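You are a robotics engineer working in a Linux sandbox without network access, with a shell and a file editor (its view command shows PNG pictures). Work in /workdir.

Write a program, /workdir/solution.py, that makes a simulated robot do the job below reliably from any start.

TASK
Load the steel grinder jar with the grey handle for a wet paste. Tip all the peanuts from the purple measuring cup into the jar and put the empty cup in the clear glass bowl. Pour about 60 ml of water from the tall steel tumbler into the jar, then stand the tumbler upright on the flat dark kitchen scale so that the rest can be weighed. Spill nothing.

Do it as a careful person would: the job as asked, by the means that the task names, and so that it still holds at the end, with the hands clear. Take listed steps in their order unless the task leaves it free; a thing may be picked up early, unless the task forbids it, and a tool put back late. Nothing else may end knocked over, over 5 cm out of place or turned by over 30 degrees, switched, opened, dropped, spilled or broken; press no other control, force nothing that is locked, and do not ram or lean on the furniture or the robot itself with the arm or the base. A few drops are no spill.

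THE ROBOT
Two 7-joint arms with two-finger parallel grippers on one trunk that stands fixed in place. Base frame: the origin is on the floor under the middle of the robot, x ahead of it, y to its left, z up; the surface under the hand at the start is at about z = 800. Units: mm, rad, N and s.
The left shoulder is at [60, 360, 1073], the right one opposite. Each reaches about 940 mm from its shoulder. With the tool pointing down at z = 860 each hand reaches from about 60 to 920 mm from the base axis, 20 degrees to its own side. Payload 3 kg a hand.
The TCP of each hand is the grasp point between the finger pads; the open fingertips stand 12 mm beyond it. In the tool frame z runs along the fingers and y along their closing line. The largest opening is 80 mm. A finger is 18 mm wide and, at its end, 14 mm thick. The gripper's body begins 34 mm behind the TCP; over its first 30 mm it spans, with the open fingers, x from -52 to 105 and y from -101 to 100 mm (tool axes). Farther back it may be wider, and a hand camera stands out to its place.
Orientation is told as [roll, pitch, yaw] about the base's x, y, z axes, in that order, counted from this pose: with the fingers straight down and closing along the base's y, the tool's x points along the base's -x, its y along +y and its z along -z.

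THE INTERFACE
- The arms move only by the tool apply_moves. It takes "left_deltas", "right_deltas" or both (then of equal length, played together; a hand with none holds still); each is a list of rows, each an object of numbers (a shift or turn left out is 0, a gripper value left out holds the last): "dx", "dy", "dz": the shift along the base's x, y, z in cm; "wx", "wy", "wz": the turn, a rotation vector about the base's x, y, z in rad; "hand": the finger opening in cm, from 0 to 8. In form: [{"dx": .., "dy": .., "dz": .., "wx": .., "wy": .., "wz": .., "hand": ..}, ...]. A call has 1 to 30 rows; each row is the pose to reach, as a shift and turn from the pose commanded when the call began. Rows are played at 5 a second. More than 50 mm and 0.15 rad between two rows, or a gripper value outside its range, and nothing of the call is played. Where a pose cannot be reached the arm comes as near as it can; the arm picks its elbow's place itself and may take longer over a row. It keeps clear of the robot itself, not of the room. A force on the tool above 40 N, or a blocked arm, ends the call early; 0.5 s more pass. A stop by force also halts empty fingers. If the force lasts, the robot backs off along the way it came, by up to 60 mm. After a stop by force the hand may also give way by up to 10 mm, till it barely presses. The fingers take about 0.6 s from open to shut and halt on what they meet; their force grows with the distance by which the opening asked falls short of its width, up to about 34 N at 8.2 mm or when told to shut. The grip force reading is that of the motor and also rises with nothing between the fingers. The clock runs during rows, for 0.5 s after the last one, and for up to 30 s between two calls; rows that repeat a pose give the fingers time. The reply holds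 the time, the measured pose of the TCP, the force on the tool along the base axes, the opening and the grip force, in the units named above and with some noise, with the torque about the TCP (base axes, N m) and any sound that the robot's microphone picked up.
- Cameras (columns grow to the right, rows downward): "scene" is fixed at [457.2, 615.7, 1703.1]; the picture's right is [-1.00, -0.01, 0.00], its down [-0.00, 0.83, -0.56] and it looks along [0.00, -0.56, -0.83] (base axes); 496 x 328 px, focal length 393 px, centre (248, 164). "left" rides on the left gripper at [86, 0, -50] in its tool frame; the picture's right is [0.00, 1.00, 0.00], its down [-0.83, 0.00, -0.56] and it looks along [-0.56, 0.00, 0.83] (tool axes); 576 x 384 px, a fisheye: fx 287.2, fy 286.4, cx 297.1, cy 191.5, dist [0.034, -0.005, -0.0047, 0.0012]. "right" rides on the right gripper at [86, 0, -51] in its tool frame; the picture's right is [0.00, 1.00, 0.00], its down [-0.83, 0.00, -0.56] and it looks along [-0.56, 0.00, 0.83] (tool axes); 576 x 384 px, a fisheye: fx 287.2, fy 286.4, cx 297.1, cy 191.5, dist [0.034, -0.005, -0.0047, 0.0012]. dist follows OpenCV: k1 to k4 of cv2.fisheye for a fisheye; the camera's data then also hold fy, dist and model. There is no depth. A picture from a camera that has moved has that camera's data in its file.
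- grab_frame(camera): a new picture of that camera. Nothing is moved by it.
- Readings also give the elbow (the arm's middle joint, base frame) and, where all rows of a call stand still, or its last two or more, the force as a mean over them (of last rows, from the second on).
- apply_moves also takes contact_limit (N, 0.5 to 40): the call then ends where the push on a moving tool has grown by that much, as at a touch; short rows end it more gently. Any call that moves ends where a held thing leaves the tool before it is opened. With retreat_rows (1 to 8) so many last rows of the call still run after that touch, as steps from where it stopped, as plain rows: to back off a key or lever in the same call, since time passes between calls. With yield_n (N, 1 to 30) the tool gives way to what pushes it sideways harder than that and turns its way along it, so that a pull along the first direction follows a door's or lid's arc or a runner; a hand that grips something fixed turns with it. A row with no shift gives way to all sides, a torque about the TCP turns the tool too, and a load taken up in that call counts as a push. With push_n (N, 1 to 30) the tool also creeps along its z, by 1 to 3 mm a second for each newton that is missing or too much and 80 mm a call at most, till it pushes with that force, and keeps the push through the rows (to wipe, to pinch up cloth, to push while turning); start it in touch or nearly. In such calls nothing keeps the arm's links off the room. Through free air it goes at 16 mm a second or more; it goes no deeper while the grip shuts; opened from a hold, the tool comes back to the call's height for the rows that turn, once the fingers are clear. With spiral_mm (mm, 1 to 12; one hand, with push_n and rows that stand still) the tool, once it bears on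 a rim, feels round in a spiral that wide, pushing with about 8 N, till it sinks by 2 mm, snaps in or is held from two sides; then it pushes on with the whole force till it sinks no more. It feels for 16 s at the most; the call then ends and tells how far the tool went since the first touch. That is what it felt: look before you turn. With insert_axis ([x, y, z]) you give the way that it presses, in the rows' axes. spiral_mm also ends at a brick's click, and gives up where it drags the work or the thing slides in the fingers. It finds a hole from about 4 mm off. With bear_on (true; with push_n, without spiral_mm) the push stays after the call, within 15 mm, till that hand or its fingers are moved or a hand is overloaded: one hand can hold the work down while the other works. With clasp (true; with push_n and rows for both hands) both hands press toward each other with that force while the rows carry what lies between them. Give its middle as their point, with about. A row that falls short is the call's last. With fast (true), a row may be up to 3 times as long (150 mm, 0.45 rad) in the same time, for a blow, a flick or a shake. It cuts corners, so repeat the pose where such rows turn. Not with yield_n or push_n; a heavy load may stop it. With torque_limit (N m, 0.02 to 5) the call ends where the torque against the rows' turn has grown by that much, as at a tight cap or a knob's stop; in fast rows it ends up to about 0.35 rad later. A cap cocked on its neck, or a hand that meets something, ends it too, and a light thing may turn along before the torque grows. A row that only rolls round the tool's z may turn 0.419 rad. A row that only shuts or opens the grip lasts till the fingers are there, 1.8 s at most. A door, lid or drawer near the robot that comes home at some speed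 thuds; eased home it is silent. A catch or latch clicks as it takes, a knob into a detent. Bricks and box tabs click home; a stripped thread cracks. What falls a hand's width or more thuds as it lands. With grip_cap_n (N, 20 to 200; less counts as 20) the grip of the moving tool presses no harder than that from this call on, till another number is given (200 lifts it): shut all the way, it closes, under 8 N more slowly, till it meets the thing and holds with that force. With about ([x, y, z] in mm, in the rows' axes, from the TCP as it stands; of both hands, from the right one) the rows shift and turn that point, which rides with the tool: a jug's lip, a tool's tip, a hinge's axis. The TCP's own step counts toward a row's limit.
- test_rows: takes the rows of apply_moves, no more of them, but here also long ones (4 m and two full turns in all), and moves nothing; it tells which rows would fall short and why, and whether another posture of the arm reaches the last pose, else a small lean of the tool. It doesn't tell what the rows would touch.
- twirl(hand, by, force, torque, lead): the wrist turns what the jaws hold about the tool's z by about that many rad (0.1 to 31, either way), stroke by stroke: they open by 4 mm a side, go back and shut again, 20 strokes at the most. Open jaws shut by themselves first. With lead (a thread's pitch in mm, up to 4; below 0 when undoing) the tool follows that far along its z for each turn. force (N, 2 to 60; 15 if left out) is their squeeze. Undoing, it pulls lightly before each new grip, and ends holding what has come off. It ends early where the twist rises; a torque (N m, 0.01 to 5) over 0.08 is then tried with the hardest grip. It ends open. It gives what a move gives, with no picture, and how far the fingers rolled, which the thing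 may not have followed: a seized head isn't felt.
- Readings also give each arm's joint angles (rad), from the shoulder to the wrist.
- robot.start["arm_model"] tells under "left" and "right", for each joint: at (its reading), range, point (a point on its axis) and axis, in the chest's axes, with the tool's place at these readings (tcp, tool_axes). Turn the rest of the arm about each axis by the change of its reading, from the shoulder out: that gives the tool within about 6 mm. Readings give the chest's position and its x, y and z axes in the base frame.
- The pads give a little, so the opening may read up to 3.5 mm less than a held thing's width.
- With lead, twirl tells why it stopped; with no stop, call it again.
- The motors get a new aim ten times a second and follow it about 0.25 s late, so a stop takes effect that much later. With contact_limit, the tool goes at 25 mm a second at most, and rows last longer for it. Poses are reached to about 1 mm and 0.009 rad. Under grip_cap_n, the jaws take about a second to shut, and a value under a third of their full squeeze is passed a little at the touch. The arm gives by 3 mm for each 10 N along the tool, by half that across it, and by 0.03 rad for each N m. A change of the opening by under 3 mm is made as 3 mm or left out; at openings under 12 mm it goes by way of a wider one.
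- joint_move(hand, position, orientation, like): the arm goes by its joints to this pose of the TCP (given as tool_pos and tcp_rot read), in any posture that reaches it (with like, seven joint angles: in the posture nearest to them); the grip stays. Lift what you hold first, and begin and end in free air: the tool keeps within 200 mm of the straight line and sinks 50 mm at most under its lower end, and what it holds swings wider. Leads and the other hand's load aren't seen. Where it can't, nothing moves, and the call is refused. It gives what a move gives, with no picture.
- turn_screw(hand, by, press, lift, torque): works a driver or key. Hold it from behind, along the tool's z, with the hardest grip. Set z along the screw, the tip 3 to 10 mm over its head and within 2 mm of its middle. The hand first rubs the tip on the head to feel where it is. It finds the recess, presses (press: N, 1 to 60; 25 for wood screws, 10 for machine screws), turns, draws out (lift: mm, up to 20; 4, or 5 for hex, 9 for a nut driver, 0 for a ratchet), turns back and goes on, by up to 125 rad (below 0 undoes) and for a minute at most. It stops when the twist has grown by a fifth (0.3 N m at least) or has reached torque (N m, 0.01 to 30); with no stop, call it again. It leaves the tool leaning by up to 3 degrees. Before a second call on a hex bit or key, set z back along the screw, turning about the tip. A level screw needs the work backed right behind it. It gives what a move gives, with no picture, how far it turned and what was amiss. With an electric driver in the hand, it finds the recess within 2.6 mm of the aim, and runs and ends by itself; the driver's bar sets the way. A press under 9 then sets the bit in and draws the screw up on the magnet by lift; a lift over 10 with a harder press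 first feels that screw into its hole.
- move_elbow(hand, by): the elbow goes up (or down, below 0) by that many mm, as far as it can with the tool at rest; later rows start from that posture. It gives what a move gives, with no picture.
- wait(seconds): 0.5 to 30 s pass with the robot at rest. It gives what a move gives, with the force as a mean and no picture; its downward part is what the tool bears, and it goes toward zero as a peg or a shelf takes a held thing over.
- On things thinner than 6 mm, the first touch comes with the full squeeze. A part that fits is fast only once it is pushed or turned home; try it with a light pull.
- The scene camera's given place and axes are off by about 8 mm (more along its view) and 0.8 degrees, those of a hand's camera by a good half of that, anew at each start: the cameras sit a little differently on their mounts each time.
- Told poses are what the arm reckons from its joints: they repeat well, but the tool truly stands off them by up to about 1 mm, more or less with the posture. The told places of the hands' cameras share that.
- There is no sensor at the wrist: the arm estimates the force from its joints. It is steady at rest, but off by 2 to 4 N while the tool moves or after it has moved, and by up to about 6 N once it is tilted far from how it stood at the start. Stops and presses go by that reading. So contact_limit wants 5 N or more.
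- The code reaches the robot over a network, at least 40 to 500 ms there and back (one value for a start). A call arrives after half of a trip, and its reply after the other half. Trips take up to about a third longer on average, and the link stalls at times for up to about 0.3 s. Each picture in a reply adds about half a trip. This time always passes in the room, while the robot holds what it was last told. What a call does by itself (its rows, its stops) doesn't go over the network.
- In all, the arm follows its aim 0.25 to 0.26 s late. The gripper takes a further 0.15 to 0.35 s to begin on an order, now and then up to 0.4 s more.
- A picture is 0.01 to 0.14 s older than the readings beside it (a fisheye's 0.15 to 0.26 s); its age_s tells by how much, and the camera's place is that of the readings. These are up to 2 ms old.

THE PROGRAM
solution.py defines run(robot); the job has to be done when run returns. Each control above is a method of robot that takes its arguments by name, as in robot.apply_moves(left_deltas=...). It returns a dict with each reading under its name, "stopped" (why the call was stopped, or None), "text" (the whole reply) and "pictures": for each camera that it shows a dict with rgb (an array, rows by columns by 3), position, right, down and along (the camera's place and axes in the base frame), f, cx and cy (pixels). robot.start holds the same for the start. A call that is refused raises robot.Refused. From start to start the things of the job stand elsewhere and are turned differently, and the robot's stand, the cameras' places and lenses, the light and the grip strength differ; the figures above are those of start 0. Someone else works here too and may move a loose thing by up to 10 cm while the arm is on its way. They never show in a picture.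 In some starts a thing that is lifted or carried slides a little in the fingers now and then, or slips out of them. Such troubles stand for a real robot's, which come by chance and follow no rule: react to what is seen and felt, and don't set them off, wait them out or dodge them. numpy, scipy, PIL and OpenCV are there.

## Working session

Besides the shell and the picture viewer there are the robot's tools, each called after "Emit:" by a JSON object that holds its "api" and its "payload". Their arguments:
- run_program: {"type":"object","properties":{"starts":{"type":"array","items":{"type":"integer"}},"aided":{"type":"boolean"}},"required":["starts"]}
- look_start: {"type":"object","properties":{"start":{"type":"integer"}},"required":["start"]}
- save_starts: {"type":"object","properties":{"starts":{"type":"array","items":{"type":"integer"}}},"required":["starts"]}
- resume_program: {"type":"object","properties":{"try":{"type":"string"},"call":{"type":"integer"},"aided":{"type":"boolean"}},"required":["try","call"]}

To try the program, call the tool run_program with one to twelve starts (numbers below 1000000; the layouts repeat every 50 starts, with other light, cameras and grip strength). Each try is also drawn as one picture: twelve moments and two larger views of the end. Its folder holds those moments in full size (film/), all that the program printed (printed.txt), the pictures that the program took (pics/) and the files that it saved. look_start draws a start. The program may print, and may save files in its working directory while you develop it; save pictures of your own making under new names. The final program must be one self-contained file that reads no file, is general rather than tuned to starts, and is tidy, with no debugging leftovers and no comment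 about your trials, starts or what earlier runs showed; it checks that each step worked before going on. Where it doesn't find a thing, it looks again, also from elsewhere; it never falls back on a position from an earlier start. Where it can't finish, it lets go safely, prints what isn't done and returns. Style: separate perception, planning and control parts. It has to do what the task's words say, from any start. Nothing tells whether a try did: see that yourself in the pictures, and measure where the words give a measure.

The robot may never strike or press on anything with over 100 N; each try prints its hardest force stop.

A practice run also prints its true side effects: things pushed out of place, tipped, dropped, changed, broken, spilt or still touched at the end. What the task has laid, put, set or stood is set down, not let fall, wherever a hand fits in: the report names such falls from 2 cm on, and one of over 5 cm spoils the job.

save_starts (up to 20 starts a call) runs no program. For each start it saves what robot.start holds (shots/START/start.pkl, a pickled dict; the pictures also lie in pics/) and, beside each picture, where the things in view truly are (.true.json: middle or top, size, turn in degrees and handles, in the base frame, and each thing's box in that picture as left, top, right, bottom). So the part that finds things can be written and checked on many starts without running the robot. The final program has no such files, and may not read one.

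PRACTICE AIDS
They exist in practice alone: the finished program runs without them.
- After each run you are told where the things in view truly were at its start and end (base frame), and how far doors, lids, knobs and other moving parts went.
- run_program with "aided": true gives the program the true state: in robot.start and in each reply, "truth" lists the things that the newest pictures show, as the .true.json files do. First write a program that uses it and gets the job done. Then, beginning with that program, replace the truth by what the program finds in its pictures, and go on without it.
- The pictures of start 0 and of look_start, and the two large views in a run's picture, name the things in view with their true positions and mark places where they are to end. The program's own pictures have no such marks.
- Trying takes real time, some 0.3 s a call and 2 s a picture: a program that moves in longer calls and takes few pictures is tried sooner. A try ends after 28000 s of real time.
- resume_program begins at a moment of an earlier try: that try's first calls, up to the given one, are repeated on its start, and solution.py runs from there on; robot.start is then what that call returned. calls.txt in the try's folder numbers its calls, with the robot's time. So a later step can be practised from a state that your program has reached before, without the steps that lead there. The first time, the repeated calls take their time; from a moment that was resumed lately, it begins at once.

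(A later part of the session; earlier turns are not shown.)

```bash
cd /workdir && sed -n 520,1060p solution.py
```

```text
    for reaches in ((4, 2.5, 2.5), (14, 9, 6, 4, 2.5)):
        pose, seen, fits = refine(name, [view], pose_of, spread, reaches)
        if seen > 0.35 and fits > 0.55:
            return pose
    return None


def water_disc(view, tumbler, pitches):
    """The tumbler's pose and the water's level in it, from the pale disc of the surface.

    The disc's size tells the level, and its place within the rim how far the tumbler leans.
    """
    height = RIM["tumbler"][1]
    outward = ring(1, 0, 120)
    image = -np.log(view.grey + 10)

    def pitched(pitch):
        return tumbler @ shift(z=height) @ turn_y(pitch) @ shift(z=-height)

    def edges(level, pitch, reach):
        pose = pitched(pitch)
        points = outward * inner_radius(level)
        points[:, 2] = level - points @ pose[2, :3] / pose[2, 2]
        response, offsets, seen = edge_profiles(view, image, apply(pose, points), outward @ pose[:3, :3].T, reach)
        to_camera = (np.linalg.inv(pose) @ view.pose)[:3, 3] - points
        at_rim = points + to_camera * (height - points[:, 2:]) / to_camera[:, 2:]
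        seen &= np.hypot(at_rim[:, 0], at_rim[:, 1]) < inner_radius(height) - 3
        return response[seen], offsets, outward[seen], to_camera[:, 2].mean()

    def support(guess):
        response = edges(*guess, 3.0)[0]
        return np.clip(response[:, 13:28].max(1), 0, 0.04).sum() / max(len(response), 50)

    level, pitch = max(product(np.arange(8.0, 86.0, 2.5), pitches), key=support)
    for reach in (3.0, 2.0, 2.0, 2.0):
        response, offsets, normals, depth = edges(level, pitch, reach)
        if len(normals) < 30:
            return None
        found = strongest(response, offsets)
        fit = least_squares(lambda x: normals[:, :2] @ x[:2] + x[2] - found, np.zeros(3), loss="cauchy", f_scale=0.2)
        pitch -= fit.x[0] / max(height - level, 15)
        level = np.clip(level + fit.x[2] / (WALL_SLOPE + inner_radius(level) / depth), 4, 90)
    return (pitched(pitch), level) if np.mean(np.abs(fit.fun) < 0.4) > 0.6 else None


def measure_water(view, tumbler):
    """The pose of the held, upright tumbler and the volume of its water, or None."""
    for pitches in (np.arange(-14, 15, 2) * DEG, [0.0]):
        tumbler = held_pose("tumbler", view, tumbler)
        disc = None if tumbler is None else water_disc(view.with_fingers(), tumbler, pitches)
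        if disc is None:
            return None
        tumbler, level = disc
    return tumbler, water_volume(level)


def peanuts_show(view, cup):
    """Whether anything of a peanut's colour and of some size is seen within the cup's rim."""
    disc = plane_grid((-26, -26), (26, 26), RIM["cup"][1], 1.0)
    tan = view.sample(apply(cup, disc), view.tan)[0]
    return np.sum((tan > 0.02) & (np.hypot(disc[..., 0], disc[..., 1]) < 25)) > 12


def cup_shows_in(view, bowl):
    floor = plane_grid((-70, -70), (70, 70), 35.0, 2.0)
    purple = view.sample(apply(bowl, floor), view.purple)[0]
    return 4 * purple[np.hypot(floor[..., 0], floor[..., 1]) < 70].sum() > 1500


def tumbler_shows_at(view, place):
    pose = held_pose("tumbler", view, place)
    return pose is not None and distance(pose, place) < 20


# ======================================================================================
# Planning
# ======================================================================================

CARRY_HEIGHT = TABLE + 140.0  # of a vessel's foot: above everything that it passes over
JUMP_HEIGHT = TABLE + 310.0  # the least height of the tool for moves by the joints
DISH_TOP = TABLE + 60.0  # the arm stays over dishes that take no part in the job,
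APPLIANCE_TOP = TABLE + 195.0  # and over the appliances at the back of the counter
GOAL = {"cup": "bowl", "tumbler": "scale"}
# For each tilt in degrees, the lip's place beyond the jar's middle and over its rim. Peanuts are
# let out low so that nothing jumps; water runs back under the lip, so that reaches far in.
LIP_PATH = {
    "cup": [(0, 0, 49), (30, 6, 35), (60, 10, -20), (70, 6, -21), (100, 4, -15), (110, 4, -10), (120, 4, 0)],
    "tumbler": [(0, 0, 109), (20, 0, 103), (40, 0, 84), (50, 0, 61), (60, 0, 44), (70, 0, 31), (80, 0, 20)]}
FULL_TILT = {name: path[-1][0] * DEG for name, path in LIP_PATH.items()}
STAGES = np.linspace(0, 1, 13)  # the shares of the full tilt at which a pour is planned
FLOWING = slice(6, 11)  # the stages in which most comes out
SWING_TILT = {"cup": 50 * DEG, "tumbler": 35 * DEG}
ROCKING = np.tile([7, 14, 21, 21, 14, 7, 0, 0, 0], 3) * DEG  # back from the full tilt, to free the last peanuts
LAG = 14.0  # the water that is still about to flow when a pour is cut off
YAWS = np.arange(0, 360, 15) * DEG
REGRASP_COST = 3.0
USELESS = 100.0
STRETCHED = 0.47  # elbow angle of the straight arm


class Chain:
    """Kinematics of one arm, for many postures at once."""

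    def __init__(self, model, chest):
        self.reference = np.array(model["at"])
        self.low, self.high = np.array(model["range"]).T
        self.points = apply(chest, np.array(model["point"]))
        axes = np.array(model["axis"]) @ chest[:3, :3].T
        self.axes = axes / np.linalg.norm(axes, axis=1, keepdims=True)
        self.skew = np.array([np.cross(np.eye(3), axis) for axis in self.axes])
        tool_turn = Rotation.from_matrix(np.array(model["tool_axes"]).T).as_rotvec()
        self.tool = chest @ twist(np.r_[model["tcp"], tool_turn])
        self.shoulder = self.points[0]
        self.side = np.sign(self.shoulder[1])
        self.rest_pose = shift(270, 670 * self.side, TABLE + 420) @ turn_z(np.pi + 0.95 * self.side) @ leaning(0)
        self.rest = self.solve(self.rest_pose[None])[0][0]
        self.missed = []  # tool poses that the arm has fallen short of

    def forward(self, q):
        """Tool poses, and points on and directions of the joint axes."""
        angle = (q - self.reference)[..., None, None]
        turns = np.eye(3) + np.sin(angle) * self.skew + (1 - np.cos(angle)) * (self.skew @ self.skew)
        links = np.tile(np.eye(4), (len(q), 7, 1, 1))
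        links[..., :3, :3] = turns
        links[..., :3, 3] = self.points - np.einsum("njab,jb->nja", turns, self.points)
        for j in range(1, 7):
            links[:, j] = links[:, j - 1] @ links[:, j]
        points = np.einsum("njab,jb->nja", links[..., :3, :3], self.points) + links[..., :3, 3]
        axes = np.einsum("njab,jb->nja", links[..., :3, :3], self.axes)
        return links[:, 6] @ self.tool, points, axes

    def step(self, q, goals):
        """The least change of the joints toward the goals, as the robot itself makes it."""
        tool, points, axes = self.forward(q)
        turn = Rotation.from_matrix(goals[:, :3, :3] @ tool[:, :3, :3].transpose(0, 2, 1)).as_rotvec()
        error = np.hstack([(goals[:, :3, 3] - tool[:, :3, 3]) / 1000, turn])
        columns = np.concatenate([np.cross(axes, tool[:, None, :3, 3] - points) / 1000, axes], 2)
        normal = columns.transpose(0, 2, 1) @ columns + 5e-5 * np.eye(6)
        change = (columns @ np.linalg.solve(normal, error[..., None]))[..., 0]
        change /= np.maximum(1, np.abs(change).max(1, keepdims=True) / 0.5)
        return q + change, np.linalg.norm(error * [1000, 1000, 1000, 200, 200, 200], axis=1)

    def wrist_turn(self, poses):
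        """About where the last joint stands when the tool has the heading of these poses."""
        reach = poses[..., :2, 3] - self.shoulder[:2]
        turn = self.side * (heading(poses) - np.arctan2(reach[..., 1], reach[..., 0]))
        middle = (self.low[6] + self.high[6]) / 2
        return middle + wrap(turn - middle)

    def solve(self, goals, swing=0.0):
        """Postures with the elbow up, and swung aside, that reach the goals, and their misses."""
        reach = goals[:, :2, 3] - self.shoulder[:2]
        q = np.tile([0.0, 0.3, 0.0, 1.9, 0.0, 1.0, 0.0], (len(goals), 1))
        q[:, 0] = -self.side * np.arctan2(reach[:, 1], reach[:, 0]) - swing
        q[:, 2] = swing
        q[:, 6] = self.wrist_turn(goals)
        for _ in range(16):
            q, miss = self.step(np.clip(q, self.low, self.high), goals)
        return q, miss

    def aloft(self, pose):
        """A tool pose raised to where the hand can swing freely, and drawn in if it is far out."""
        rise = max(JUMP_HEIGHT - pose[2, 3], 0)
        out = pose[:2, 3] - self.shoulder[:2]
        reach = np.linalg.norm(out)
        return shift(*(-out / reach * np.clip(reach - 600, 0, rise / 2)), rise) @ pose

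    def spheres(self, q):
        """Centres and radii of spheres that cover the wrist, the forearm and the elbow."""
        tool, points, axes = self.forward(q)
        tcp, along = tool[:, :3, 3], tool[:, :3, 2]
        elbow, wrist, across = points[:, 3], points[:, 5], axes[:, 5]
        centres = [tcp - 135 * along, tcp - 185 * along, tcp - 235 * along, wrist,
                   wrist + 70 * across, wrist - 70 * across,
                   0.7 * wrist + 0.3 * elbow, 0.35 * wrist + 0.65 * elbow, elbow]
        return np.stack(centres, 1), np.array([50.0, 52, 52, 62, 52, 52, 75, 70, 95])


def shortfall(value, least, ample):
    """A cost that is 0 from `ample` on, rises to 1 at `least`, and is infinite below that."""
    return np.where(value < least, np.inf, np.clip((ample - value) / (ample - least), 0, 1) ** 2)


def cylinder_gap(points, centre, radius, top):
    out = np.linalg.norm(points[..., :2] - centre, axis=-1) - radius
    up = points[..., 2] - top
    return np.hypot(np.maximum(out, 0), np.maximum(up, 0)) + np.minimum(np.maximum(out, up), 0)


def surface_points(things, without):
    return np.vstack([apply(pose, SURFACE[name]) for name, pose in things.items()
                      if name not in without])


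def least_gap(poses, points, gap_of, within):
    """For each pose the least gap between the points and a shape that rides on the pose."""
    flat = poses.reshape(-1, 4, 4)
    near = np.linalg.norm(points - flat[:, None, :3, 3], axis=-1) < within
    gaps = np.full(near.shape, 60.0)
    gaps[near] = gap_of(apply(np.linalg.inv(flat), points)[near].T.astype(np.float32))
    return gaps.min(1).reshape(poses.shape[:-2])


def hand_bottom(tools, opening):
    return apply(tools, box_corners(hand_boxes(opening)))[..., 2].min(-1)


def hand_gap(tools, opening, points):
    boxes = hand_boxes(opening).astype(np.float32)

    def gap_of(local):
        return np.sqrt(np.min([((local - np.clip(local, low, high)) ** 2).sum(0)
                               for low, high in boxes[..., None]], 0))

    return np.minimum(least_gap(tools, points, gap_of, 190), 2 * (hand_bottom(tools, opening) - TABLE) - 10)


def vessel_gap(name, poses, points):
    radius, height = RIM[name]

    def gap_of(local):
        wall = np.interp(local[2], (0, height), (FOOT[name], radius))
        out = np.maximum(np.hypot(local[0], local[1]) - wall, 0)
        return np.hypot(out, local[2] - np.clip(local[2], 0, height))

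    return least_gap(poses, points, gap_of, height + 70)


def raised(poses, height=CARRY_HEIGHT):
    """A vessel upright at a height, over where these poses have it."""
    return shift(poses[..., 0, 3], poses[..., 1, 3], height) @ turn_z(heading(poses))


def straight(starts, ends, count):
    """Poses from start to end (the start left out) that keep the end's orientation."""
    share = np.linspace(0, 1, count + 1)[1:, None]
    path = np.repeat(ends[..., None, :, :], count, -3)
    path[..., :3, 3] += (1 - share) * (starts - ends)[..., None, :3, 3]
    return path


def timed_rows(poses, step, turn):
    """The rows of as many calls as a path needs; each call starts and ends gently."""
    spans = [max(np.linalg.norm(move) / step, np.linalg.norm(angle) / turn, 1e-6)
             for move, angle in map(difference, poses, poses[1:])]
    marks = np.r_[0, np.cumsum(spans)]
    calls = int(np.ceil(marks[-1] / 27))
    count = int(np.ceil(marks[-1] / calls)) + 2
    speed = np.minimum(np.minimum(np.arange(1, count + 1), np.arange(count, 0, -1)), 3)
    for call in range(calls):
        places = np.interp((call + np.cumsum(speed) / speed.sum()) * marks[-1] / calls, marks, range(len(poses)))
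        firsts = np.minimum(places.astype(int), len(spans) - 1)
        yield [blend(poses[k], poses[k + 1], place - k) for k, place in zip(firsts, places)]


def survey_poses(side, ahead, aside):
    """Tool poses that show one half of the table from different sides and heights."""
    return [shift(x + ahead, side * (y + aside), TABLE + z) @ turn_z(side * yaw * DEG) @ leaning(lean * DEG)
            for x, y, z, yaw, lean in [(650, 170, 320, 250, 28), (520, 270, 340, 180, 24), (520, 130, 170, 95, 34)]]


def differ(name, a, b, by):
    """Whether two poses of a thing lie more than so many mm apart, in any way that matters."""
    marks = np.array({"cup": [(28, 0, 35), (-50, 0, 31)], "tumbler": [(0, 0, 0), (0, 0, 94)],
                      "jar": [(0, 0, 0), (60, 0, 0)]}.get(name, [(0, 0, 0)]), float)
    return np.linalg.norm(apply(a, marks) - apply(b, marks), axis=1).max() > by


def tilt_that_keeps(volume):
    tilts = np.arange(88, 4, -1) * DEG
    return np.interp(volume, [water_kept(tilt) for tilt in tilts], tilts)


def water_stroke(start, end):
    """The tilts, row by row, of one pour that is cut off before the stream thins to a dribble."""
    count = int(np.clip((end - start) / (1.2 * DEG), 4, 21))
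    return np.r_[np.linspace(start, end, count + 1)[1:], [end] * 4, end - np.array([3, 8, 13, 17, 19]) * DEG]


def pour_poses(name, jar, way, tilts):
    """Poses of a vessel that is tilted with its lip over the jar.

    A way holds the direction of the pour, the place of the lip on the rim, the angle by which
    the vessel swings round the jar before anything flows, and extra height for each stage.
    With a swing goes a passing roll of the hand; both keep the wrist near the robot.
    """
    radius, height = RIM[name]
    direction, lip, swing = np.moveaxis(way[..., :3], -1, 0)[..., None]
    extra = way[..., 3:] @ [np.interp(tilts / FULL_TILT[name], STAGES, unit) for unit in np.eye(len(STAGES))]
    direction = direction - swing * np.clip(1 - tilts / SWING_TILT[name], 0, 1)
    lip = lip + 0.3 * swing * np.clip((SWING_TILT[name] + 10 * DEG - tilts) / (25 * DEG), 0, 1)
    marks, ahead, over_rim = np.transpose(LIP_PATH[name])
    ahead, over_rim = np.interp(tilts / DEG, marks, ahead), np.interp(tilts / DEG, marks, over_rim)
    return (shift(jar[0, 3], jar[1, 3], TABLE + RIM["jar"][1] + 2 + over_rim + extra)
            @ turn_z(direction) @ shift(ahead) @ turn_y(tilts) @ shift(-radius, 0, -height) @ turn_z(-lip))


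@dataclass(eq=False)
class Grip:
    pose: np.ndarray  # of the tool, in the vessel's frame
    width: float  # of the vessel between the pads
    cost: float = 0.0
    pours: bool = True  # the others only serve to set the vessel down in a handier way

    @property
    def opening(self):
        return min(self.width + 23, OPEN)


@dataclass
class Options:
    """Alternatives for one step: the vessel's path from carrying height on, and a cost."""
    paths: np.ndarray
    costs: np.ndarray
    ways: np.ndarray

    def best(self, count=None, costs=None):
        costs = self.costs if costs is None else costs
        keep = np.argsort(costs)[:np.isfinite(costs).sum()][:count]
        return Options(self.paths[keep], self.costs[keep], self.ways[keep])


@dataclass
class Route:
    """How a held vessel is brought to a step, and the step itself."""
    cost: float
    transit: np.ndarray
    path: np.ndarray
    way: np.ndarray
    posture: np.ndarray  # at the end of the transit


@dataclass
class Pick:
    cost: float
    side: str
    vessel: np.ndarray
    grip: Grip
    posture: np.ndarray  # with the hand at carrying height over the vessel


def cup_grip(lean, yaw, pours):
    """The cup is taken by its body, which gives the pads more hold than its thin handle."""
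    pose = shift(z=33 if pours else 30) @ turn_z(yaw * DEG) @ leaning(lean * DEG)
    return Grip(pose, 57.0, abs(np.sin(yaw * DEG)), pours)


def wall_grip(lean, place, facing):
    """With one finger inside, the cup can be lifted out of a tight corner."""
    pose = turn_z(place * DEG) @ shift(27.5, 0, 36.5) @ turn_z(facing * DEG) @ leaning(lean * DEG)
    return Grip(pose, 4.0, 3.0, False)


GRIPS = {
    "cup": [cup_grip(lean, yaw, True) for lean, yaw in product((36, 28), (0, -20, 20))]
    + [cup_grip(lean, yaw, False) for lean, yaw in product((18, 0), (0, -25, 25, 180, 155, 205))]
    + [wall_grip(*angles) for angles in product((36, 10), (-100, -70, -40, 40, 70, 100), (-90, 90))],
    "tumbler": [Grip(shift(z=81) @ leaning(34 * DEG), 70.0)]}


def pour_options(name, grip, things):
    lips = np.arange(-60, 61, 20) * DEG
    between_fingers = np.cos(lips - heading(grip.pose @ leaning(0))) > np.cos(65 * DEG)
    ways = lattice(YAWS, lips[between_fingers], np.array([0, -100, 100]) * DEG, *[[0]] * len(STAGES))
    tilts = STAGES * FULL_TILT[name]
    points = surface_points(things, [name, "scale"])

    def gap(poses):
        tools = poses @ grip.pose
        return np.min([vessel_gap(name, poses, points) + 1, hand_gap(tools, grip.width, points),
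                       hand_bottom(tools, grip.width) - TABLE - 20], 0)

    lowest, extra = pour_poses(name, things["jar"], ways, tilts), ways[:, 3:]
    tight = np.ones(extra.shape, bool)
    while tight.any() and extra.max() < 60:
        tight[tight] = gap(shift(z=extra[tight]) @ lowest[tight]) < 7.5
        extra[tight] += 2.5
    ways = ways[~tight.any(1)]
    between = pour_poses(name, things["jar"], ways, (tilts[1:] + tilts[:-1]) / 2)
    extra = ways[:, 3:][:, FLOWING].mean(1)
    costs = extra / 4 + (extra / 9) ** 2 + shortfall(gap(between).min(1), 5, 7)
    costs += (ways[:, 1] / {"cup": 40 * DEG, "tumbler": 20 * DEG}[name]) ** 2
    costs += np.abs(ways[:, 2]) * {"cup": 0.2, "tumbler": 1.0}[name]
    poses = pour_poses(name, things["jar"], ways, tilts)
    return Options(np.concatenate([raised(poses[:, :1]), poses], 1), costs, ways).best()


def set_down_options(grip, ends, costs, points):
    """Options that lower a vessel straight down to one of the given poses, clear of the points."""
    tops = raised(ends)
    above = shift(z=CARRY_HEIGHT - ends[:, 2, 3]) @ ends
    halfway = np.array([blend(top, end, 0.5) for top, end in zip(tops, above)]).reshape(-1, 4, 4)
    paths = np.concatenate([np.stack([tops, halfway, above], 1), straight(above, ends, 5)], 1)
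    gaps = hand_gap(paths[:, -3:] @ grip.pose, grip.opening, points).min(1)
    return Options(paths, costs + 1.5 * shortfall(gaps, 4, 16), ends).best()


def goal_options(name, grip, things):
    """The tumbler stands on the pan, the cup on the bowl's floor.

    The hand is wider than the bowl; rolled a little and off the middle, one end of it dips in.
    """
    if name == "tumbler":
        ends = things["scale"] @ shift(PAN_OFFSET, 0, SCALE_HEIGHT) @ turn_z(YAWS)
        costs = np.zeros(len(ends))
    else:
        yaw, side, lean = lattice(YAWS, (-1, 1), (0, 12, 24)).T
        lowest = np.interp(lean, (0, 12, 24), (45, 50, 60))
        tools = (things["bowl"] @ turn_z(yaw) @ shift(lean, 25 * side, lowest)
                 @ turn_x(10 * DEG * side) @ leaning(lean * DEG))
        ends = tools @ np.linalg.inv(grip.pose)
        over_floor = apply(ends, ring(FOOT["cup"], 0, 24))[..., 2].min(1) - TABLE - BOWL_FLOOR
        ends[:, 2, 3] -= np.minimum(over_floor, 0)
        costs = (np.maximum(over_floor, 0) / 10) ** 2 + 4 * (1 - ends[:, 2, 2])
    return set_down_options(grip, ends, costs, surface_points(things, [name, GOAL[name]]))


def at_goal(name, things):
    return np.linalg.norm((things[name] - things[GOAL[name]])[:2, 3]) < 60


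def table_places(name, things, home):
    """Poses, turned any way, that are clear of the other things about where the vessel first stood."""
    if name == "tumbler":
        return things[name] @ turn_z(YAWS)
    places = np.concatenate([home @ shift(-back) @ turn_z(YAWS) @ shift(ahead)
                             for back, ahead in ((0, 0), (34, 34), (50, 0))])
    own = apply(places, SURFACE[name])
    others = surface_points(things, [name])
    gaps = np.linalg.norm(own[:, :, None, :2] - others[:, :2], axis=-1).min((1, 2))
    toward_edge = places[:, 0, 3] < min(home[0, 3] - 1, TABLE_FRONT)
    return np.concatenate([[things[name]], places[(gaps >= 15) & ~toward_edge]])


def price(pick, costs):
    """Of a pick with its steps; for a later step that is too awkward the vessel can be taken anew."""
    return pick.cost + costs[0] + sum(min(cost, REGRASP_COST + 1) for cost in costs[1:])


class Planner:
    """Weighs whole motions by playing them on the arm model, among things that stand still."""

    def __init__(self, chains, things, homes):
        self.chains, self.things, self.homes = chains, dict(things), things | homes
        self.resting = {side: chain.spheres(chain.rest[None]) for side, chain in chains.items()}
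        self.options = cache(lambda step, name, grip: step(name, grip, self.things))
        self.shortlist = cache(self.shortlist)

    def arm_gap(self, side, q):
        """The least gap between the arm's links and the room or the rest of the robot."""
        centres, radii = self.chains[side].spheres(q)
        from_jar = centres[..., :2] - self.things["jar"][:2, 3]
        outside = np.stack([35 - from_jar[..., 0], 180 - np.abs(from_jar[..., 1]),
                            centres[..., 2] - APPLIANCE_TOP])
        gaps = np.minimum(centres[..., 2] - DISH_TOP, np.linalg.norm(np.maximum(outside, 0), axis=0))
        for name, pose in self.things.items():
            for x, radius, height in FOOTPRINT[name]:
                middle = pose[:2, 3] + x * pose[:2, 0]
                gaps = np.minimum(gaps, cylinder_gap(centres, middle, radius, TABLE + height))
        for other, chain in self.chains.items():
            column = cylinder_gap(centres, chain.shoulder[:2], 110, chain.shoulder[2] + 60)
            gaps[:, :6] = np.minimum(gaps, column)[:, :6]
            if other != side:
                others, sizes = self.resting[other]
                apart = np.linalg.norm(centres[:, :, None] - others[:, None], axis=-1) - sizes - 45
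                gaps = np.minimum(gaps, apart.min(2))
        return (gaps - radii).min(1)

    def play(self, side, q, tools, slack=1.0):
        """Follow a tool path from each posture; gives the last postures and the costs."""
        chain = self.chains[side]
        q = np.array(np.broadcast_to(q, (len(tools), 7)))
        worst, travel = np.zeros(len(q)), np.zeros(len(q))
        for goals in tools.swapaxes(0, 1):
            live = np.flatnonzero(np.isfinite(worst))
            if not len(live):
                break
            new = q[live]
            for _ in range(3):
                new, miss = chain.step(new, goals[live])
            jump = np.abs(new - q[live])
            margin = np.minimum(new - chain.low, chain.high - new).min(1)
            cost = (shortfall(-miss, -3, -2) + shortfall(-jump[:, :6].max(1), -0.6, -0.25)
                    + 2 * shortfall(margin, 0.02 + 0.08 * slack, 0.35)
                    + 2 * shortfall(new[:, 3] - STRETCHED, 0.1 + 0.2 * slack, 0.75)
                    + 2 * shortfall(self.arm_gap(side, new), 8 * slack, 50)
                    + sum(4.0 * (pose_gap(goals[live], pose) < 70) for pose in chain.missed))
            worst[live] = np.maximum(worst[live], cost)
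            travel[live] += np.linalg.norm(jump, axis=1)
            q[live] = new
        return q, worst + 0.1 * travel

    def fresh_starts(self, side, tools):
        """The best posture from which to follow each tool path, and the cost of doing so."""
        swings = np.repeat([0.0, 0.6, -0.6], len(tools))
        paths = np.concatenate([tools] * 3)
        postures, miss = self.chains[side].solve(paths[:, 0], swings)
        costs = np.where(miss < 1, 0.2 * np.abs(swings), np.inf)
        costs[miss < 1] += self.play(side, postures[miss < 1], paths[miss < 1], 0.5)[1]
        best = costs.reshape(3, -1).argmin(0) * len(tools) + np.arange(len(tools))
        return postures[best], costs[best]

    def shortlist(self, side, step, name, grip):
        """The options of a step that suit an arm best, and what the best costs at the least."""
        options = self.options(step, name, grip)
        if not len(options.costs):
            return options, np.inf
        costs = options.costs + self.fresh_starts(side, options.paths @ grip.pose)[1]
        return options.best(30, costs), costs.min()

    def transits(self, side, q, start, ends, grip, detour):
        """Upright carries; with a detour the vessel is turned at an easy distance from the shoulder."""
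        chain = self.chains[side]
        here, there = start[:2, 3] - chain.shoulder[:2], ends[:, :2, 3] - chain.shoulder[:2]
        sweep = wrap(np.arctan2(there[:, 1], there[:, 0]) - np.arctan2(here[1], here[0]))
        expected = sweep + chain.side * (chain.wrist_turn(ends @ grip.pose) - q[6])
        turn = expected + wrap(heading(ends) - heading(start) - expected)
        share = np.linspace(0, 1, 21)[1:]
        middle = (here + there) / 2
        if detour:
            middle *= 540 / np.linalg.norm(middle, axis=1, keepdims=True)
        knots = (0, 0.25, 0.75, 1) if detour else (0, 0.5, 0.5, 1)
        weights = [np.interp(share, knots, w)[:, None] for w in ((1, 0, 0, 0), (0, 1, 1, 0), (0, 0, 0, 1))]
        place = (chain.shoulder[:2] + weights[0] * here + weights[1] * middle[:, None]
                 + weights[2] * there[:, None])
        turned = np.interp(share, knots, (0, 0.05, 0.95, 1)) if detour else share
        lean = np.linalg.inv(raised(start)) @ start
        righting = np.array([blend(lean, np.eye(4), min(4 * done, 1)) for done in share])
        return (shift(place[..., 0], place[..., 1], CARRY_HEIGHT)
                @ turn_z(heading(start) + turn[:, None] * turned) @ righting)

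    def route(self, side, q, start, grip, options, slack=1.0):
        """The best route to one of the options for a vessel at carrying height, if there is one."""
        if not len(options.costs):
            return None
        transits = np.concatenate([self.transits(side, q, start, options.paths[:, 0], grip, detour)
                                   for detour in (False, True)])
        which = np.tile(np.arange(len(options.costs)), 2)
        postures, costs = self.play(side, q, transits @ grip.pose, slack)
        costs += options.costs[which] + np.repeat([0, 0.2], len(options.costs))
        live = np.isfinite(costs)
```

```bash
cd /workdir && sed -n 1060,1600p solution.py
```

```text
        live = np.isfinite(costs)
        costs[live] += self.play(side, postures[live], options.paths[which[live], 1:] @ grip.pose, slack)[1]
        k = costs.argmin()
        if not np.isfinite(costs[k]):
            return None
        return Route(costs[k], transits[k], options.paths[which[k]], options.ways[which[k]], postures[k])

    def picks(self, name, places, grips):
        """The feasible ways to pick a vessel up from any of these places."""
        descents = np.concatenate([raised(places)[:, None], straight(raised(places), places, 5)], 1)
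        points = surface_points(self.things, [name])
        found = []
        for grip in grips:
            tools = descents @ grip.pose
            costs = grip.cost + 3 * shortfall(hand_gap(tools[:, 2:], grip.opening, points).min(1), 4, 20)
            clear = np.flatnonzero(np.isfinite(costs))
            for side in self.chains if len(clear) else ():
                found += [Pick(costs[k] + cost, side, places[k], grip, posture)
                          for k, posture, cost in zip(clear, *self.fresh_starts(side, tools[clear]))
                          if np.isfinite(cost)]
        return sorted(found, key=lambda pick: pick.cost)

    def pouring_picks(self, name, places, steps):
        """The picks that may do for the steps, the most promising first."""
        def estimate(pick):
            return price(pick, [self.shortlist(pick.side, step, name, pick.grip)[1] for step in steps])

        picks = self.picks(name, places, [grip for grip in GRIPS[name] if grip.pours])
        return sorted((pick for pick in picks if np.isfinite(estimate(pick))), key=estimate)

    def rehearse(self, name, pick, steps):
        """What a pick and the steps after it cost when they are played one after the other."""
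        q, start, costs = pick.posture, raised(pick.vessel), []
        for step in steps:
            route = self.route(pick.side, q, start, pick.grip, self.shortlist(pick.side, step, name, pick.grip)[0])
            costs.append(route.cost if route else np.inf)
            if not route:
                break
            q, start = route.posture, route.path[0]
        return price(pick, costs)

    def regrasp_places(self, name, steps):
        """Places on the table, and what the steps cost from each; a place that is of no use costs much."""
        places = table_places(name, self.things, self.homes[name])
        costs, tries = np.full(len(places), USELESS), np.zeros(len(places))
        for pick in self.pouring_picks(name, places, steps) if name == "cup" else ():
            k = pose_gap(places, pick.vessel).argmin()
            if costs[k] == USELESS and tries[k] < 2:
                costs[k] = min(self.rehearse(name, pick, steps), USELESS)
                tries[k] += 1
        return places, costs

    def best_pick(self, name, steps):
        """How to take a vessel for the steps that are left, and whether only to turn it first."""
        place = self.things[name] @ turn_z(YAWS if name == "tumbler" else YAWS[:1])
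        rehearsed = ((self.rehearse(name, pick, steps), pick, False) for pick in self.pouring_picks(name, place, steps))
        choices = list(islice((choice for choice in rehearsed if choice[0] < USELESS), 6))
        if name == "cup" and all(cost > REGRASP_COST + 3 for cost, _, _ in choices):
            places = self.regrasp_places(name, steps)
            for pick in self.picks(name, place, GRIPS[name])[:10]:
                options = set_down_options(pick.grip, *places, surface_points(self.things, [name]))
                route = self.route(pick.side, pick.posture, raised(pick.vessel), pick.grip, options)
                if route and route.cost < USELESS:
                    choices.append((REGRASP_COST + pick.cost + route.cost, pick, True))
        return min(choices, key=lambda choice: choice[0], default=(np.inf, None, False))[1:]

    def viewpoints(self, side, q, tool):
        """Tool poses above and around this one that the arm can reach with the tool as it is turned."""
        level = shift(*tool[:3, 3]) @ turn_z(heading(tool))
        offsets = [(60, 0, 110), (150, 0, 70), (0, 120, 70), (0, -120, 70), (-100, 0, 70), (0, 0, 60)]
        poses = level @ shift(*np.transpose(offsets)) @ np.linalg.inv(level) @ tool
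        return poses[np.isfinite(self.play(side, q, straight(tool, poses, 6), 0.0)[1])]


# ======================================================================================
# Control
# ======================================================================================

# Paces, in mm and rad a row
BRISK, STEADY, LIFT, SLOW, CREEP = (42, 0.13), (24, 0.1), (15, 0.08), (9, 0.05), (2, 0.02)
TASKS = {"cup": ["tipping the peanuts into the jar", "putting the cup in the bowl"],
         "tumbler": ["pouring the water into the jar", "standing the tumbler on the scale"]}


class Setback(Exception):
    """A step did not go as planned; the job goes on from what is then seen and felt."""


class Missing(Setback):
    """A thing has to be sought on the whole table."""


class Failure(Exception):
    """The job cannot be finished."""


class Arm:
    """One arm with its gripper, its camera and its latest readings."""

    def __init__(self, robot, side, chain):
        self.robot, self.side, self.chain = robot, side, chain
        self.mount, self.white = np.zeros(6), None
        self.read(robot.start)
        self.aim = self.pose

    def read(self, reply):
        turn = Rotation.from_euler("xyz", reply[f"{self.side}_tcp_rot"]).as_rotvec()
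        self.pose = twist(np.r_[reply[f"{self.side}_tool_pos"], turn]) @ TOOL_DOWN
        self.joints = np.array(reply[f"{self.side}_joint angles"])
        self.width = reply[f"{self.side}_width"]

    def play(self, poses, opening=None, **limits):
        """Play one call; tells whether it ran to its end."""
        rows = []
        for pose in poses:
            move, turn = difference(self.aim, pose)
            rows.append(dict(zip(("dx", "dy", "dz", "wx", "wy", "wz"), np.r_[move / 10, turn].tolist())))
            if opening is not None:
                rows[-1]["hand"] = float(opening) / 10
        reply = self.robot.apply_moves(**{f"{self.side}_deltas": rows}, **limits)
        self.read(reply)
        move, turn = difference(self.pose, poses[-1])
        arrived = np.linalg.norm(move) < 6 and np.linalg.norm(turn) < 0.05
        self.aim = poses[-1] if arrived and not reply["stopped"] else self.pose
        if not arrived and not reply["stopped"]:
            self.chain.missed.append(poses[-1])
            raise Setback(f"the {self.side} arm fell short of its aim")
        return not reply["stopped"]

    def move(self, poses, pace, opening=None):
        for rows in timed_rows([self.aim, *poses], *pace):
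            if not self.play(rows, opening):
                raise Setback(f"the {self.side} arm was stopped")

    def feel(self, pose, pace, limit):
        """Move toward a pose until something is touched; tells whether that happened."""
        return not all(self.play(rows, contact_limit=limit) for rows in timed_rows([self.aim, pose], *pace))

    def set_opening(self, opening):
        self.play([self.aim] * 2, opening)

    def rise(self, height, pace):
        if self.aim[2, 3] < height - 1:
            self.move([shift(z=height - self.aim[2, 3]) @ self.aim], pace)

    def jump(self, posture):
        """Go by the joints to a posture, at a height at which the hand can swing freely."""
        low = self.chain.forward(posture[None])[0][0]
        high = self.chain.aloft(low)
        for pose in straight(low, high, 12):
            posture = self.chain.step(posture[None], pose[None])[0][0]
        if np.abs(posture - self.joints).max() < 0.02:
            return
        self.rise(CARRY_HEIGHT, STEADY)
        if self.aim[2, 3] < JUMP_HEIGHT - 5:
            self.move([self.chain.aloft(self.aim)], BRISK)
        orientation = Rotation.from_matrix((high @ TOOL_DOWN)[:3, :3]).as_euler("xyz")
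        self.read(self.robot.joint_move(hand=self.side, position=high[:3, 3].tolist(),
                                        orientation=orientation.tolist(), like=posture.tolist()))
        self.aim = self.pose
        if distance(self.pose, high) > 10:
            raise Setback(f"the {self.side} arm did not reach its posture")

    def take_posture(self, posture):
        """Bring the empty hand to a posture and open it; a jump that is refused is made in two."""
        try:
            self.jump(posture)
        except self.robot.Refused:
            self.jump((self.joints + posture) / 2)
            self.jump(posture)
        goal = self.chain.forward(posture[None])[0][0]
        if distance(self.aim, goal) > 5 or self.width < OPEN - 4:
            self.move([goal], BRISK, OPEN)

    def pause(self, seconds):
        self.read(self.robot.wait(seconds=seconds))

    def look(self):
        self.pause(0.7)
        picture = self.robot.grab_frame(camera=self.side)["pictures"][self.side]
        view = View(picture, self.pose, self.width, self.mount, self.white)
        self.white = view.white
        return view


class Job:
    """The steps of the job, with what is known of the things and of the vessel in the hand."""

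    def __init__(self, robot):
        chest = shift(*robot.start["chest position"])
        chest[:3, :3] = np.transpose(robot.start["chest axes"])
        self.chains = {side: Chain(robot.start["arm_model"][side], chest) for side in ("right", "left")}
        self.arms = {side: Arm(robot, side, chain) for side, chain in self.chains.items()}
        self.arm = self.arms["left"]  # the one at work; the other rests aside
        self.calibrated = set()
        self.things = {}
        self.homes = {}  # where each vessel stood when it was first picked up
        self.steps = {name: [pour_options, goal_options] for name in ("cup", "tumbler")}
        self.name = "cup"  # the vessel whose turn it is
        self.grip = None
        self.trail = []  # the tool's poses at carrying height since the vessel was picked up
        self.way_in = []  # its poses in the motion under way
        self.first_volume = None

    @property
    def vessel(self):
        return self.arm.aim @ np.linalg.inv(self.grip.pose)

    def planner(self):
        return Planner(self.chains, self.things, self.homes)

    def carry(self, poses, pace):
        self.arm.move(list(np.array(poses) @ self.grip.pose), pace)

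    def travel(self, transit, path):
        """Carry the vessel to the start of a path, and keep note of the way back."""
        self.way_in = [self.arm.aim, *(transit @ self.grip.pose)]
        self.carry(transit, STEADY)
        self.trail += self.way_in
        self.way_in = [self.arm.aim, *(shift(z=8) @ path[1:] @ self.grip.pose)]

    def change_to(self, side):
        if self.arm.side != side:
            self.arm.take_posture(self.arm.chain.rest)
            self.arm = self.arms[side]

    # ---- looking

    def survey(self):
        """Look over the table with both empty hands, from other places if something is missing."""
        wanted = [name for name in SURFACE if self.steps.get(name) != []]
        views, found = [], {}
        for offset in ((0, 0), (30, -110), (-70, 110)):
            for side, arm in self.arms.items():
                self.change_to(side)
                first, *others = survey_poses(arm.chain.side, *offset)
                arm.take_posture(arm.chain.solve(first[None])[0][0])
                own = [arm.look()]
                for pose in others:
                    arm.move([pose], BRISK)
                    own.append(arm.look())
                mount = arm.mount if side in self.calibrated else calibrate(own, arm.mount)
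                if mount is not None:
                    arm.mount = mount
                    self.calibrated.add(side)
                    views += own
            if len(self.calibrated) == len(self.arms):
                found.update({name: locate(name, views) for name in wanted if found.get(name) is None})
                if all(pose is not None for pose in found.values()):
                    self.things = found
                    return
        raise Failure("did not find the " + ", ".join(name for name in wanted if found.get(name) is None))

    def beside_vessel(self, view):
        return view.without(self.name, self.vessel) if self.grip else view

    def seek(self, name):
        """Look for a thing from several places around the hand; tells whether it was found."""
        home, views, pose = self.arm.aim, [], None
        for viewpoint in self.planner().viewpoints(self.arm.side, self.arm.joints, home):
            self.arm.move([viewpoint], STEADY)
            views.append(self.beside_vessel(self.arm.look()))
            self.arm.move([home], STEADY)
            pose = locate(name, views, self.things[name])
            if pose is not None:
                self.things[name] = pose
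                break
        return pose is not None

    def take_stock(self, target):
        """From carrying height, see whether the things and the held vessel are still as planned."""
        view = self.arm.look()
        before = dict(self.things)
        slid = self.grip and self.check_hold(view)
        view = self.beside_vessel(view)
        for name in before:
            if self.grip and name == self.name:
                continue
            pose, gone = confirm(name, view, before[name])
            if name == target and pose is not None:
                self.things[name] = pose
            elif (gone or name == target) and not self.seek(name) and name == target:
                raise Missing(f"the {name} is not where it was")
        changed = [name for name in before if differ(name, before[name], self.things[name], 14)]
        if changed or slid:
            raise Setback(f"the {changed[0]} has been moved" if changed else f"the {self.name} has slid")

    def check_hold(self, view):
        """Take note of how the vessel sits in the fingers; tells whether it has slid far."""
        if not self.holding():
            raise Setback("the fingers are empty")
        if not self.grip.pours:
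            return False
        expected = view.tool @ np.linalg.inv(self.grip.pose)
        pose = held_pose(self.name, view, expected)
        if pose is None:
            raise Setback(f"the {self.name} does not show in the fingers")
        if differ(self.name, expected, pose, 4):
            self.grip = replace(self.grip, pose=np.linalg.inv(pose) @ view.tool)
        return differ(self.name, expected, pose, 8)

    def holding(self):
        return self.grip is not None and self.arm.width > 2

    # ---- picking up and setting down

    def pick_up(self):
        name = self.name
        pick, only_to_turn = self.planner().best_pick(name, self.steps[name])
        if pick is None:
            raise Failure(f"found no safe way to handle the {name}")
        self.change_to(pick.side)
        arm, grip = self.arm, pick.grip
        arm.take_posture(pick.posture)
        self.take_stock(name)

        def grasp():
            place = self.things[name]
            return standing(*place[:2, 3], heading(place if name == "cup" else pick.vessel)) @ grip.pose

        def aim_anew():
            pose = confirm(name, arm.look().with_fingers(), self.things[name])[0]
            if pose is None:
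                raise Setback(f"the {name} is no longer under the hand")
            self.things[name] = pose

        arm.move([shift(z=58) @ grasp()], STEADY)
        aim_anew()
        arm.move([shift(z=42) @ grasp()], SLOW, grip.opening)
        if arm.feel(grasp(), (5, 0.02), 9):
            raise Setback(f"the hand met something on its way down to the {name}")
        arm.set_opening(0)
        if abs(arm.width - grip.width) > 6:
            arm.set_opening(grip.opening)
            raise Setback(f"the fingers did not close on the {name}")
        self.homes.setdefault(name, self.things[name])
        self.grip = replace(grip, pours=not only_to_turn)
        self.trail = [raised(self.vessel) @ grip.pose]
        self.way_in = self.trail[:]
        arm.move(self.way_in, LIFT)

    def set_down(self, path, beyond=5.0):
        """Lower the vessel along a path, and so far beyond it, until it touches, and let go."""
        end = path[-1]
        self.carry([*path[:3], shift(z=45) @ end], STEADY)
        if self.check_hold(self.arm.look()):
            raise Setback(f"the {self.name} has slid")
        self.carry([shift(z=12) @ end], SLOW)
        for _ in range(3):
            touched = self.arm.feel(shift(z=-beyond) @ end @ self.grip.pose, CREEP, 5)
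            if self.vessel[2, 3] < end[2, 3] + 5:
                break
        if beyond and not touched:
            raise Setback(f"nothing was felt under the {self.name}")
        self.things[self.name] = standing(*end[:2, 3], heading(end))
        self.let_go()

    def let_go(self):
        self.arm.set_opening(min(self.grip.width + 13, OPEN))
        self.grip = None
        self.arm.rise(self.arm.aim[2, 3] + 100, LIFT)

    def put_back(self, planner):
        """Stand the vessel on the table again, if possible turned so that it can be taken in a better way."""
        options = set_down_options(self.grip, *planner.regrasp_places(self.name, self.steps[self.name]),
                                   surface_points(self.things, [self.name]))
        route = planner.route(self.arm.side, self.arm.joints, self.vessel, self.grip, options, 0.3)
        transit, path = (route.transit, route.path) if route else self.way_home()
        self.travel(transit, path)
        self.take_stock(None)
        self.set_down(path)

    def way_home(self):
        """The carries since the vessel was picked up, backward, and its path down to the table."""
        transit = np.array(self.trail[::-1]) @ np.linalg.inv(self.grip.pose)
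        return transit, raised(transit[-1], np.array([CARRY_HEIGHT] * 3 + [TABLE]))

    def put_away(self, route):
        goal = GOAL[self.name]
        planned = self.things[goal]
        self.take_stock(goal)
        path = shift(*difference(planned, self.things[goal])[0]) @ route.path
        self.set_down(path, 5.0 if goal == "scale" else 0.0)
        for _ in range(3):
            view = self.arm.look()
            if cup_shows_in(view, self.things[goal]) if goal == "bowl" else tumbler_shows_at(view, path[-1]):
                return
            self.arm.rise(self.arm.aim[2, 3] + 25, LIFT)
        raise Missing(f"the {self.name} does not show in its place")

    # ---- pouring

    def tilt(self, way, start, end, pace):
        tilts = np.linspace(start, end, 2 + int(abs(end - start) / (4 * DEG)))
        self.carry(pour_poses(self.name, self.things["jar"], way, tilts), pace)

    def stroke(self, way, tilts):
        """Go through these tilts, one to a row."""
        if not self.arm.play(pour_poses(self.name, self.things["jar"], way, tilts) @ self.grip.pose):
            raise Setback("the pour was stopped")

    def check_before_flow(self):
        view = self.arm.look()
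        if self.check_hold(view):
            raise Setback(f"the {self.name} has slid")
        if confirm("jar", self.beside_vessel(view), self.things["jar"])[1]:
            raise Setback("the jar is no longer under the lip")

    def pour_peanuts(self, way):
        safe, full = SWING_TILT["cup"], FULL_TILT["cup"]
        self.tilt(way, 0, safe, LIFT)
        self.check_before_flow()
        self.tilt(way, safe, full, SLOW)
        self.stroke(way, full - ROCKING)
        self.tilt(way, full, 0, STEADY)
        view = self.arm.look()
        self.check_hold(view)
        if peanuts_show(view, self.vessel):
            raise Setback("there are still peanuts in the cup")

    def water_left(self):
        for _ in range(3):
            view = self.arm.look()
            measured = measure_water(view, self.vessel)
            if measured:
                self.grip = replace(self.grip, pose=np.linalg.inv(measured[0]) @ view.tool)
                return measured[1]
            self.arm.rise(self.arm.aim[2, 3] + 12, SLOW)
        raise Setback("the water's level does not show")

    def pour_water(self, way):
        """Tilt to where the tumbler holds just what is to stay in it, measure, and top up."""
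        volume = self.water_left()
        if self.first_volume is None:
            self.first_volume = volume
        rest = max(self.first_volume - DOSE, water_kept(FULL_TILT["tumbler"]) + 1)
        end = min(tilt_that_keeps(rest - LAG), FULL_TILT["tumbler"])
        for _ in range(4):
            if volume < rest + 6:
                break
            safe = max(tilt_that_keeps(volume) - 7 * DEG, 0)
            self.tilt(way, 0, safe, (12, 4 * DEG))
            self.check_before_flow()
            tilts = water_stroke(safe, end)
            self.stroke(way, tilts)
            self.tilt(way, tilts[-1], 0, (12, 4 * DEG))
            volume = self.water_left()
            end = min(end + tilt_that_keeps(rest) - tilt_that_keeps(volume - LAG / 2), FULL_TILT["tumbler"])
        print(f"Poured {self.first_volume - volume:.0f} ml of water.")
        if self.first_volume - volume < DOSE - 10:
            raise Failure("too little water came out")

    # ---- the whole job

    def advance(self):
        """Do the next thing that the vessel needs."""
        steps = self.steps[self.name]
        if not self.things:
            return self.survey()
        if not self.grip and steps == [goal_options] and at_goal(self.name, self.things):
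            del self.things[self.name]
            return steps.pop(0)
        if not self.grip:
            return self.pick_up()
        planner = self.planner()
        route = self.grip.pours and planner.route(self.arm.side, self.arm.joints, self.vessel, self.grip,
                                                  steps[0](self.name, self.grip, self.things), 0.3)
        if not route:
            return self.put_back(planner)
        self.travel(route.transit, route.path)
        if steps[0] is goal_options:
            return self.put_away(route)
        self.take_stock("jar")
        (self.pour_peanuts if self.name == "cup" else self.pour_water)(route.way)
        steps.pop(0)
        return self.carry([raised(self.vessel)], STEADY)

    def recover(self, start_afresh):
        """Come back to carrying height; a vessel that is still held goes back the way it came."""
        self.arm.pause(1.0)
        if self.holding():
            reached = pose_gap(np.array(self.way_in), self.arm.pose).argmin()
            self.arm.move(self.way_in[reached::-1], LIFT)
            if start_afresh:
                self.grip = replace(self.grip, pours=False)
                self.put_back(self.planner())
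        elif self.grip:
            print(f"The {self.name} has slipped out of the fingers.")
            self.things[self.name] = standing(*self.vessel[:2, 3], heading(self.vessel))
            above, self.grip = raised(self.vessel) @ self.grip.pose, None
            self.arm.move([above], LIFT)
            self.arm.set_opening(OPEN)
            start_afresh = not self.seek(self.name)
        else:
            self.arm.rise(CARRY_HEIGHT + 40, LIFT)
        if start_afresh:
            self.things = {}

    def work(self):
        setback, in_a_row = None, 0
        for _ in range(50):
            if not self.steps["cup"]:
                self.name = "tumbler"
            if not self.steps[self.name]:
                return
            try:
                if setback:
                    self.recover(isinstance(setback, Missing) or in_a_row % 4 == 0)
                self.advance()
                setback, in_a_row = None, 0
            except (Setback, self.arm.robot.Refused) as error:
                print(f"Trying anew: {error}.")
                setback, in_a_row = error, in_a_row + 1
        raise Failure("too many setbacks")

    def finish(self):
        """Stand whatever is still held where it was picked up, and take the hand clear."""
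        if self.holding():
            self.recover(False)
            transit, path = self.way_home()
            self.carry([*transit, shift(z=25) @ path[-1]], LIFT)
            self.arm.feel(shift(z=-10) @ path[-1] @ self.grip.pose, CREEP, 6)
            self.let_go()
        self.arm.take_posture(self.arm.chain.rest)


def run(robot):
    job = Job(robot)
    try:
        job.work()
    except Failure as error:
        print(f"Stopping: {error}.")
    finally:
        try:
            job.finish()
        except (Setback, robot.Refused) as error:
            print(f"Could not take the hand clear: {error}.")
    undone = [task for name, tasks in TASKS.items() for task in tasks[len(tasks) - len(job.steps[name]):]]
    print("Not done: " + "; ".join(undone) + "." if undone else "The job is done.")
```

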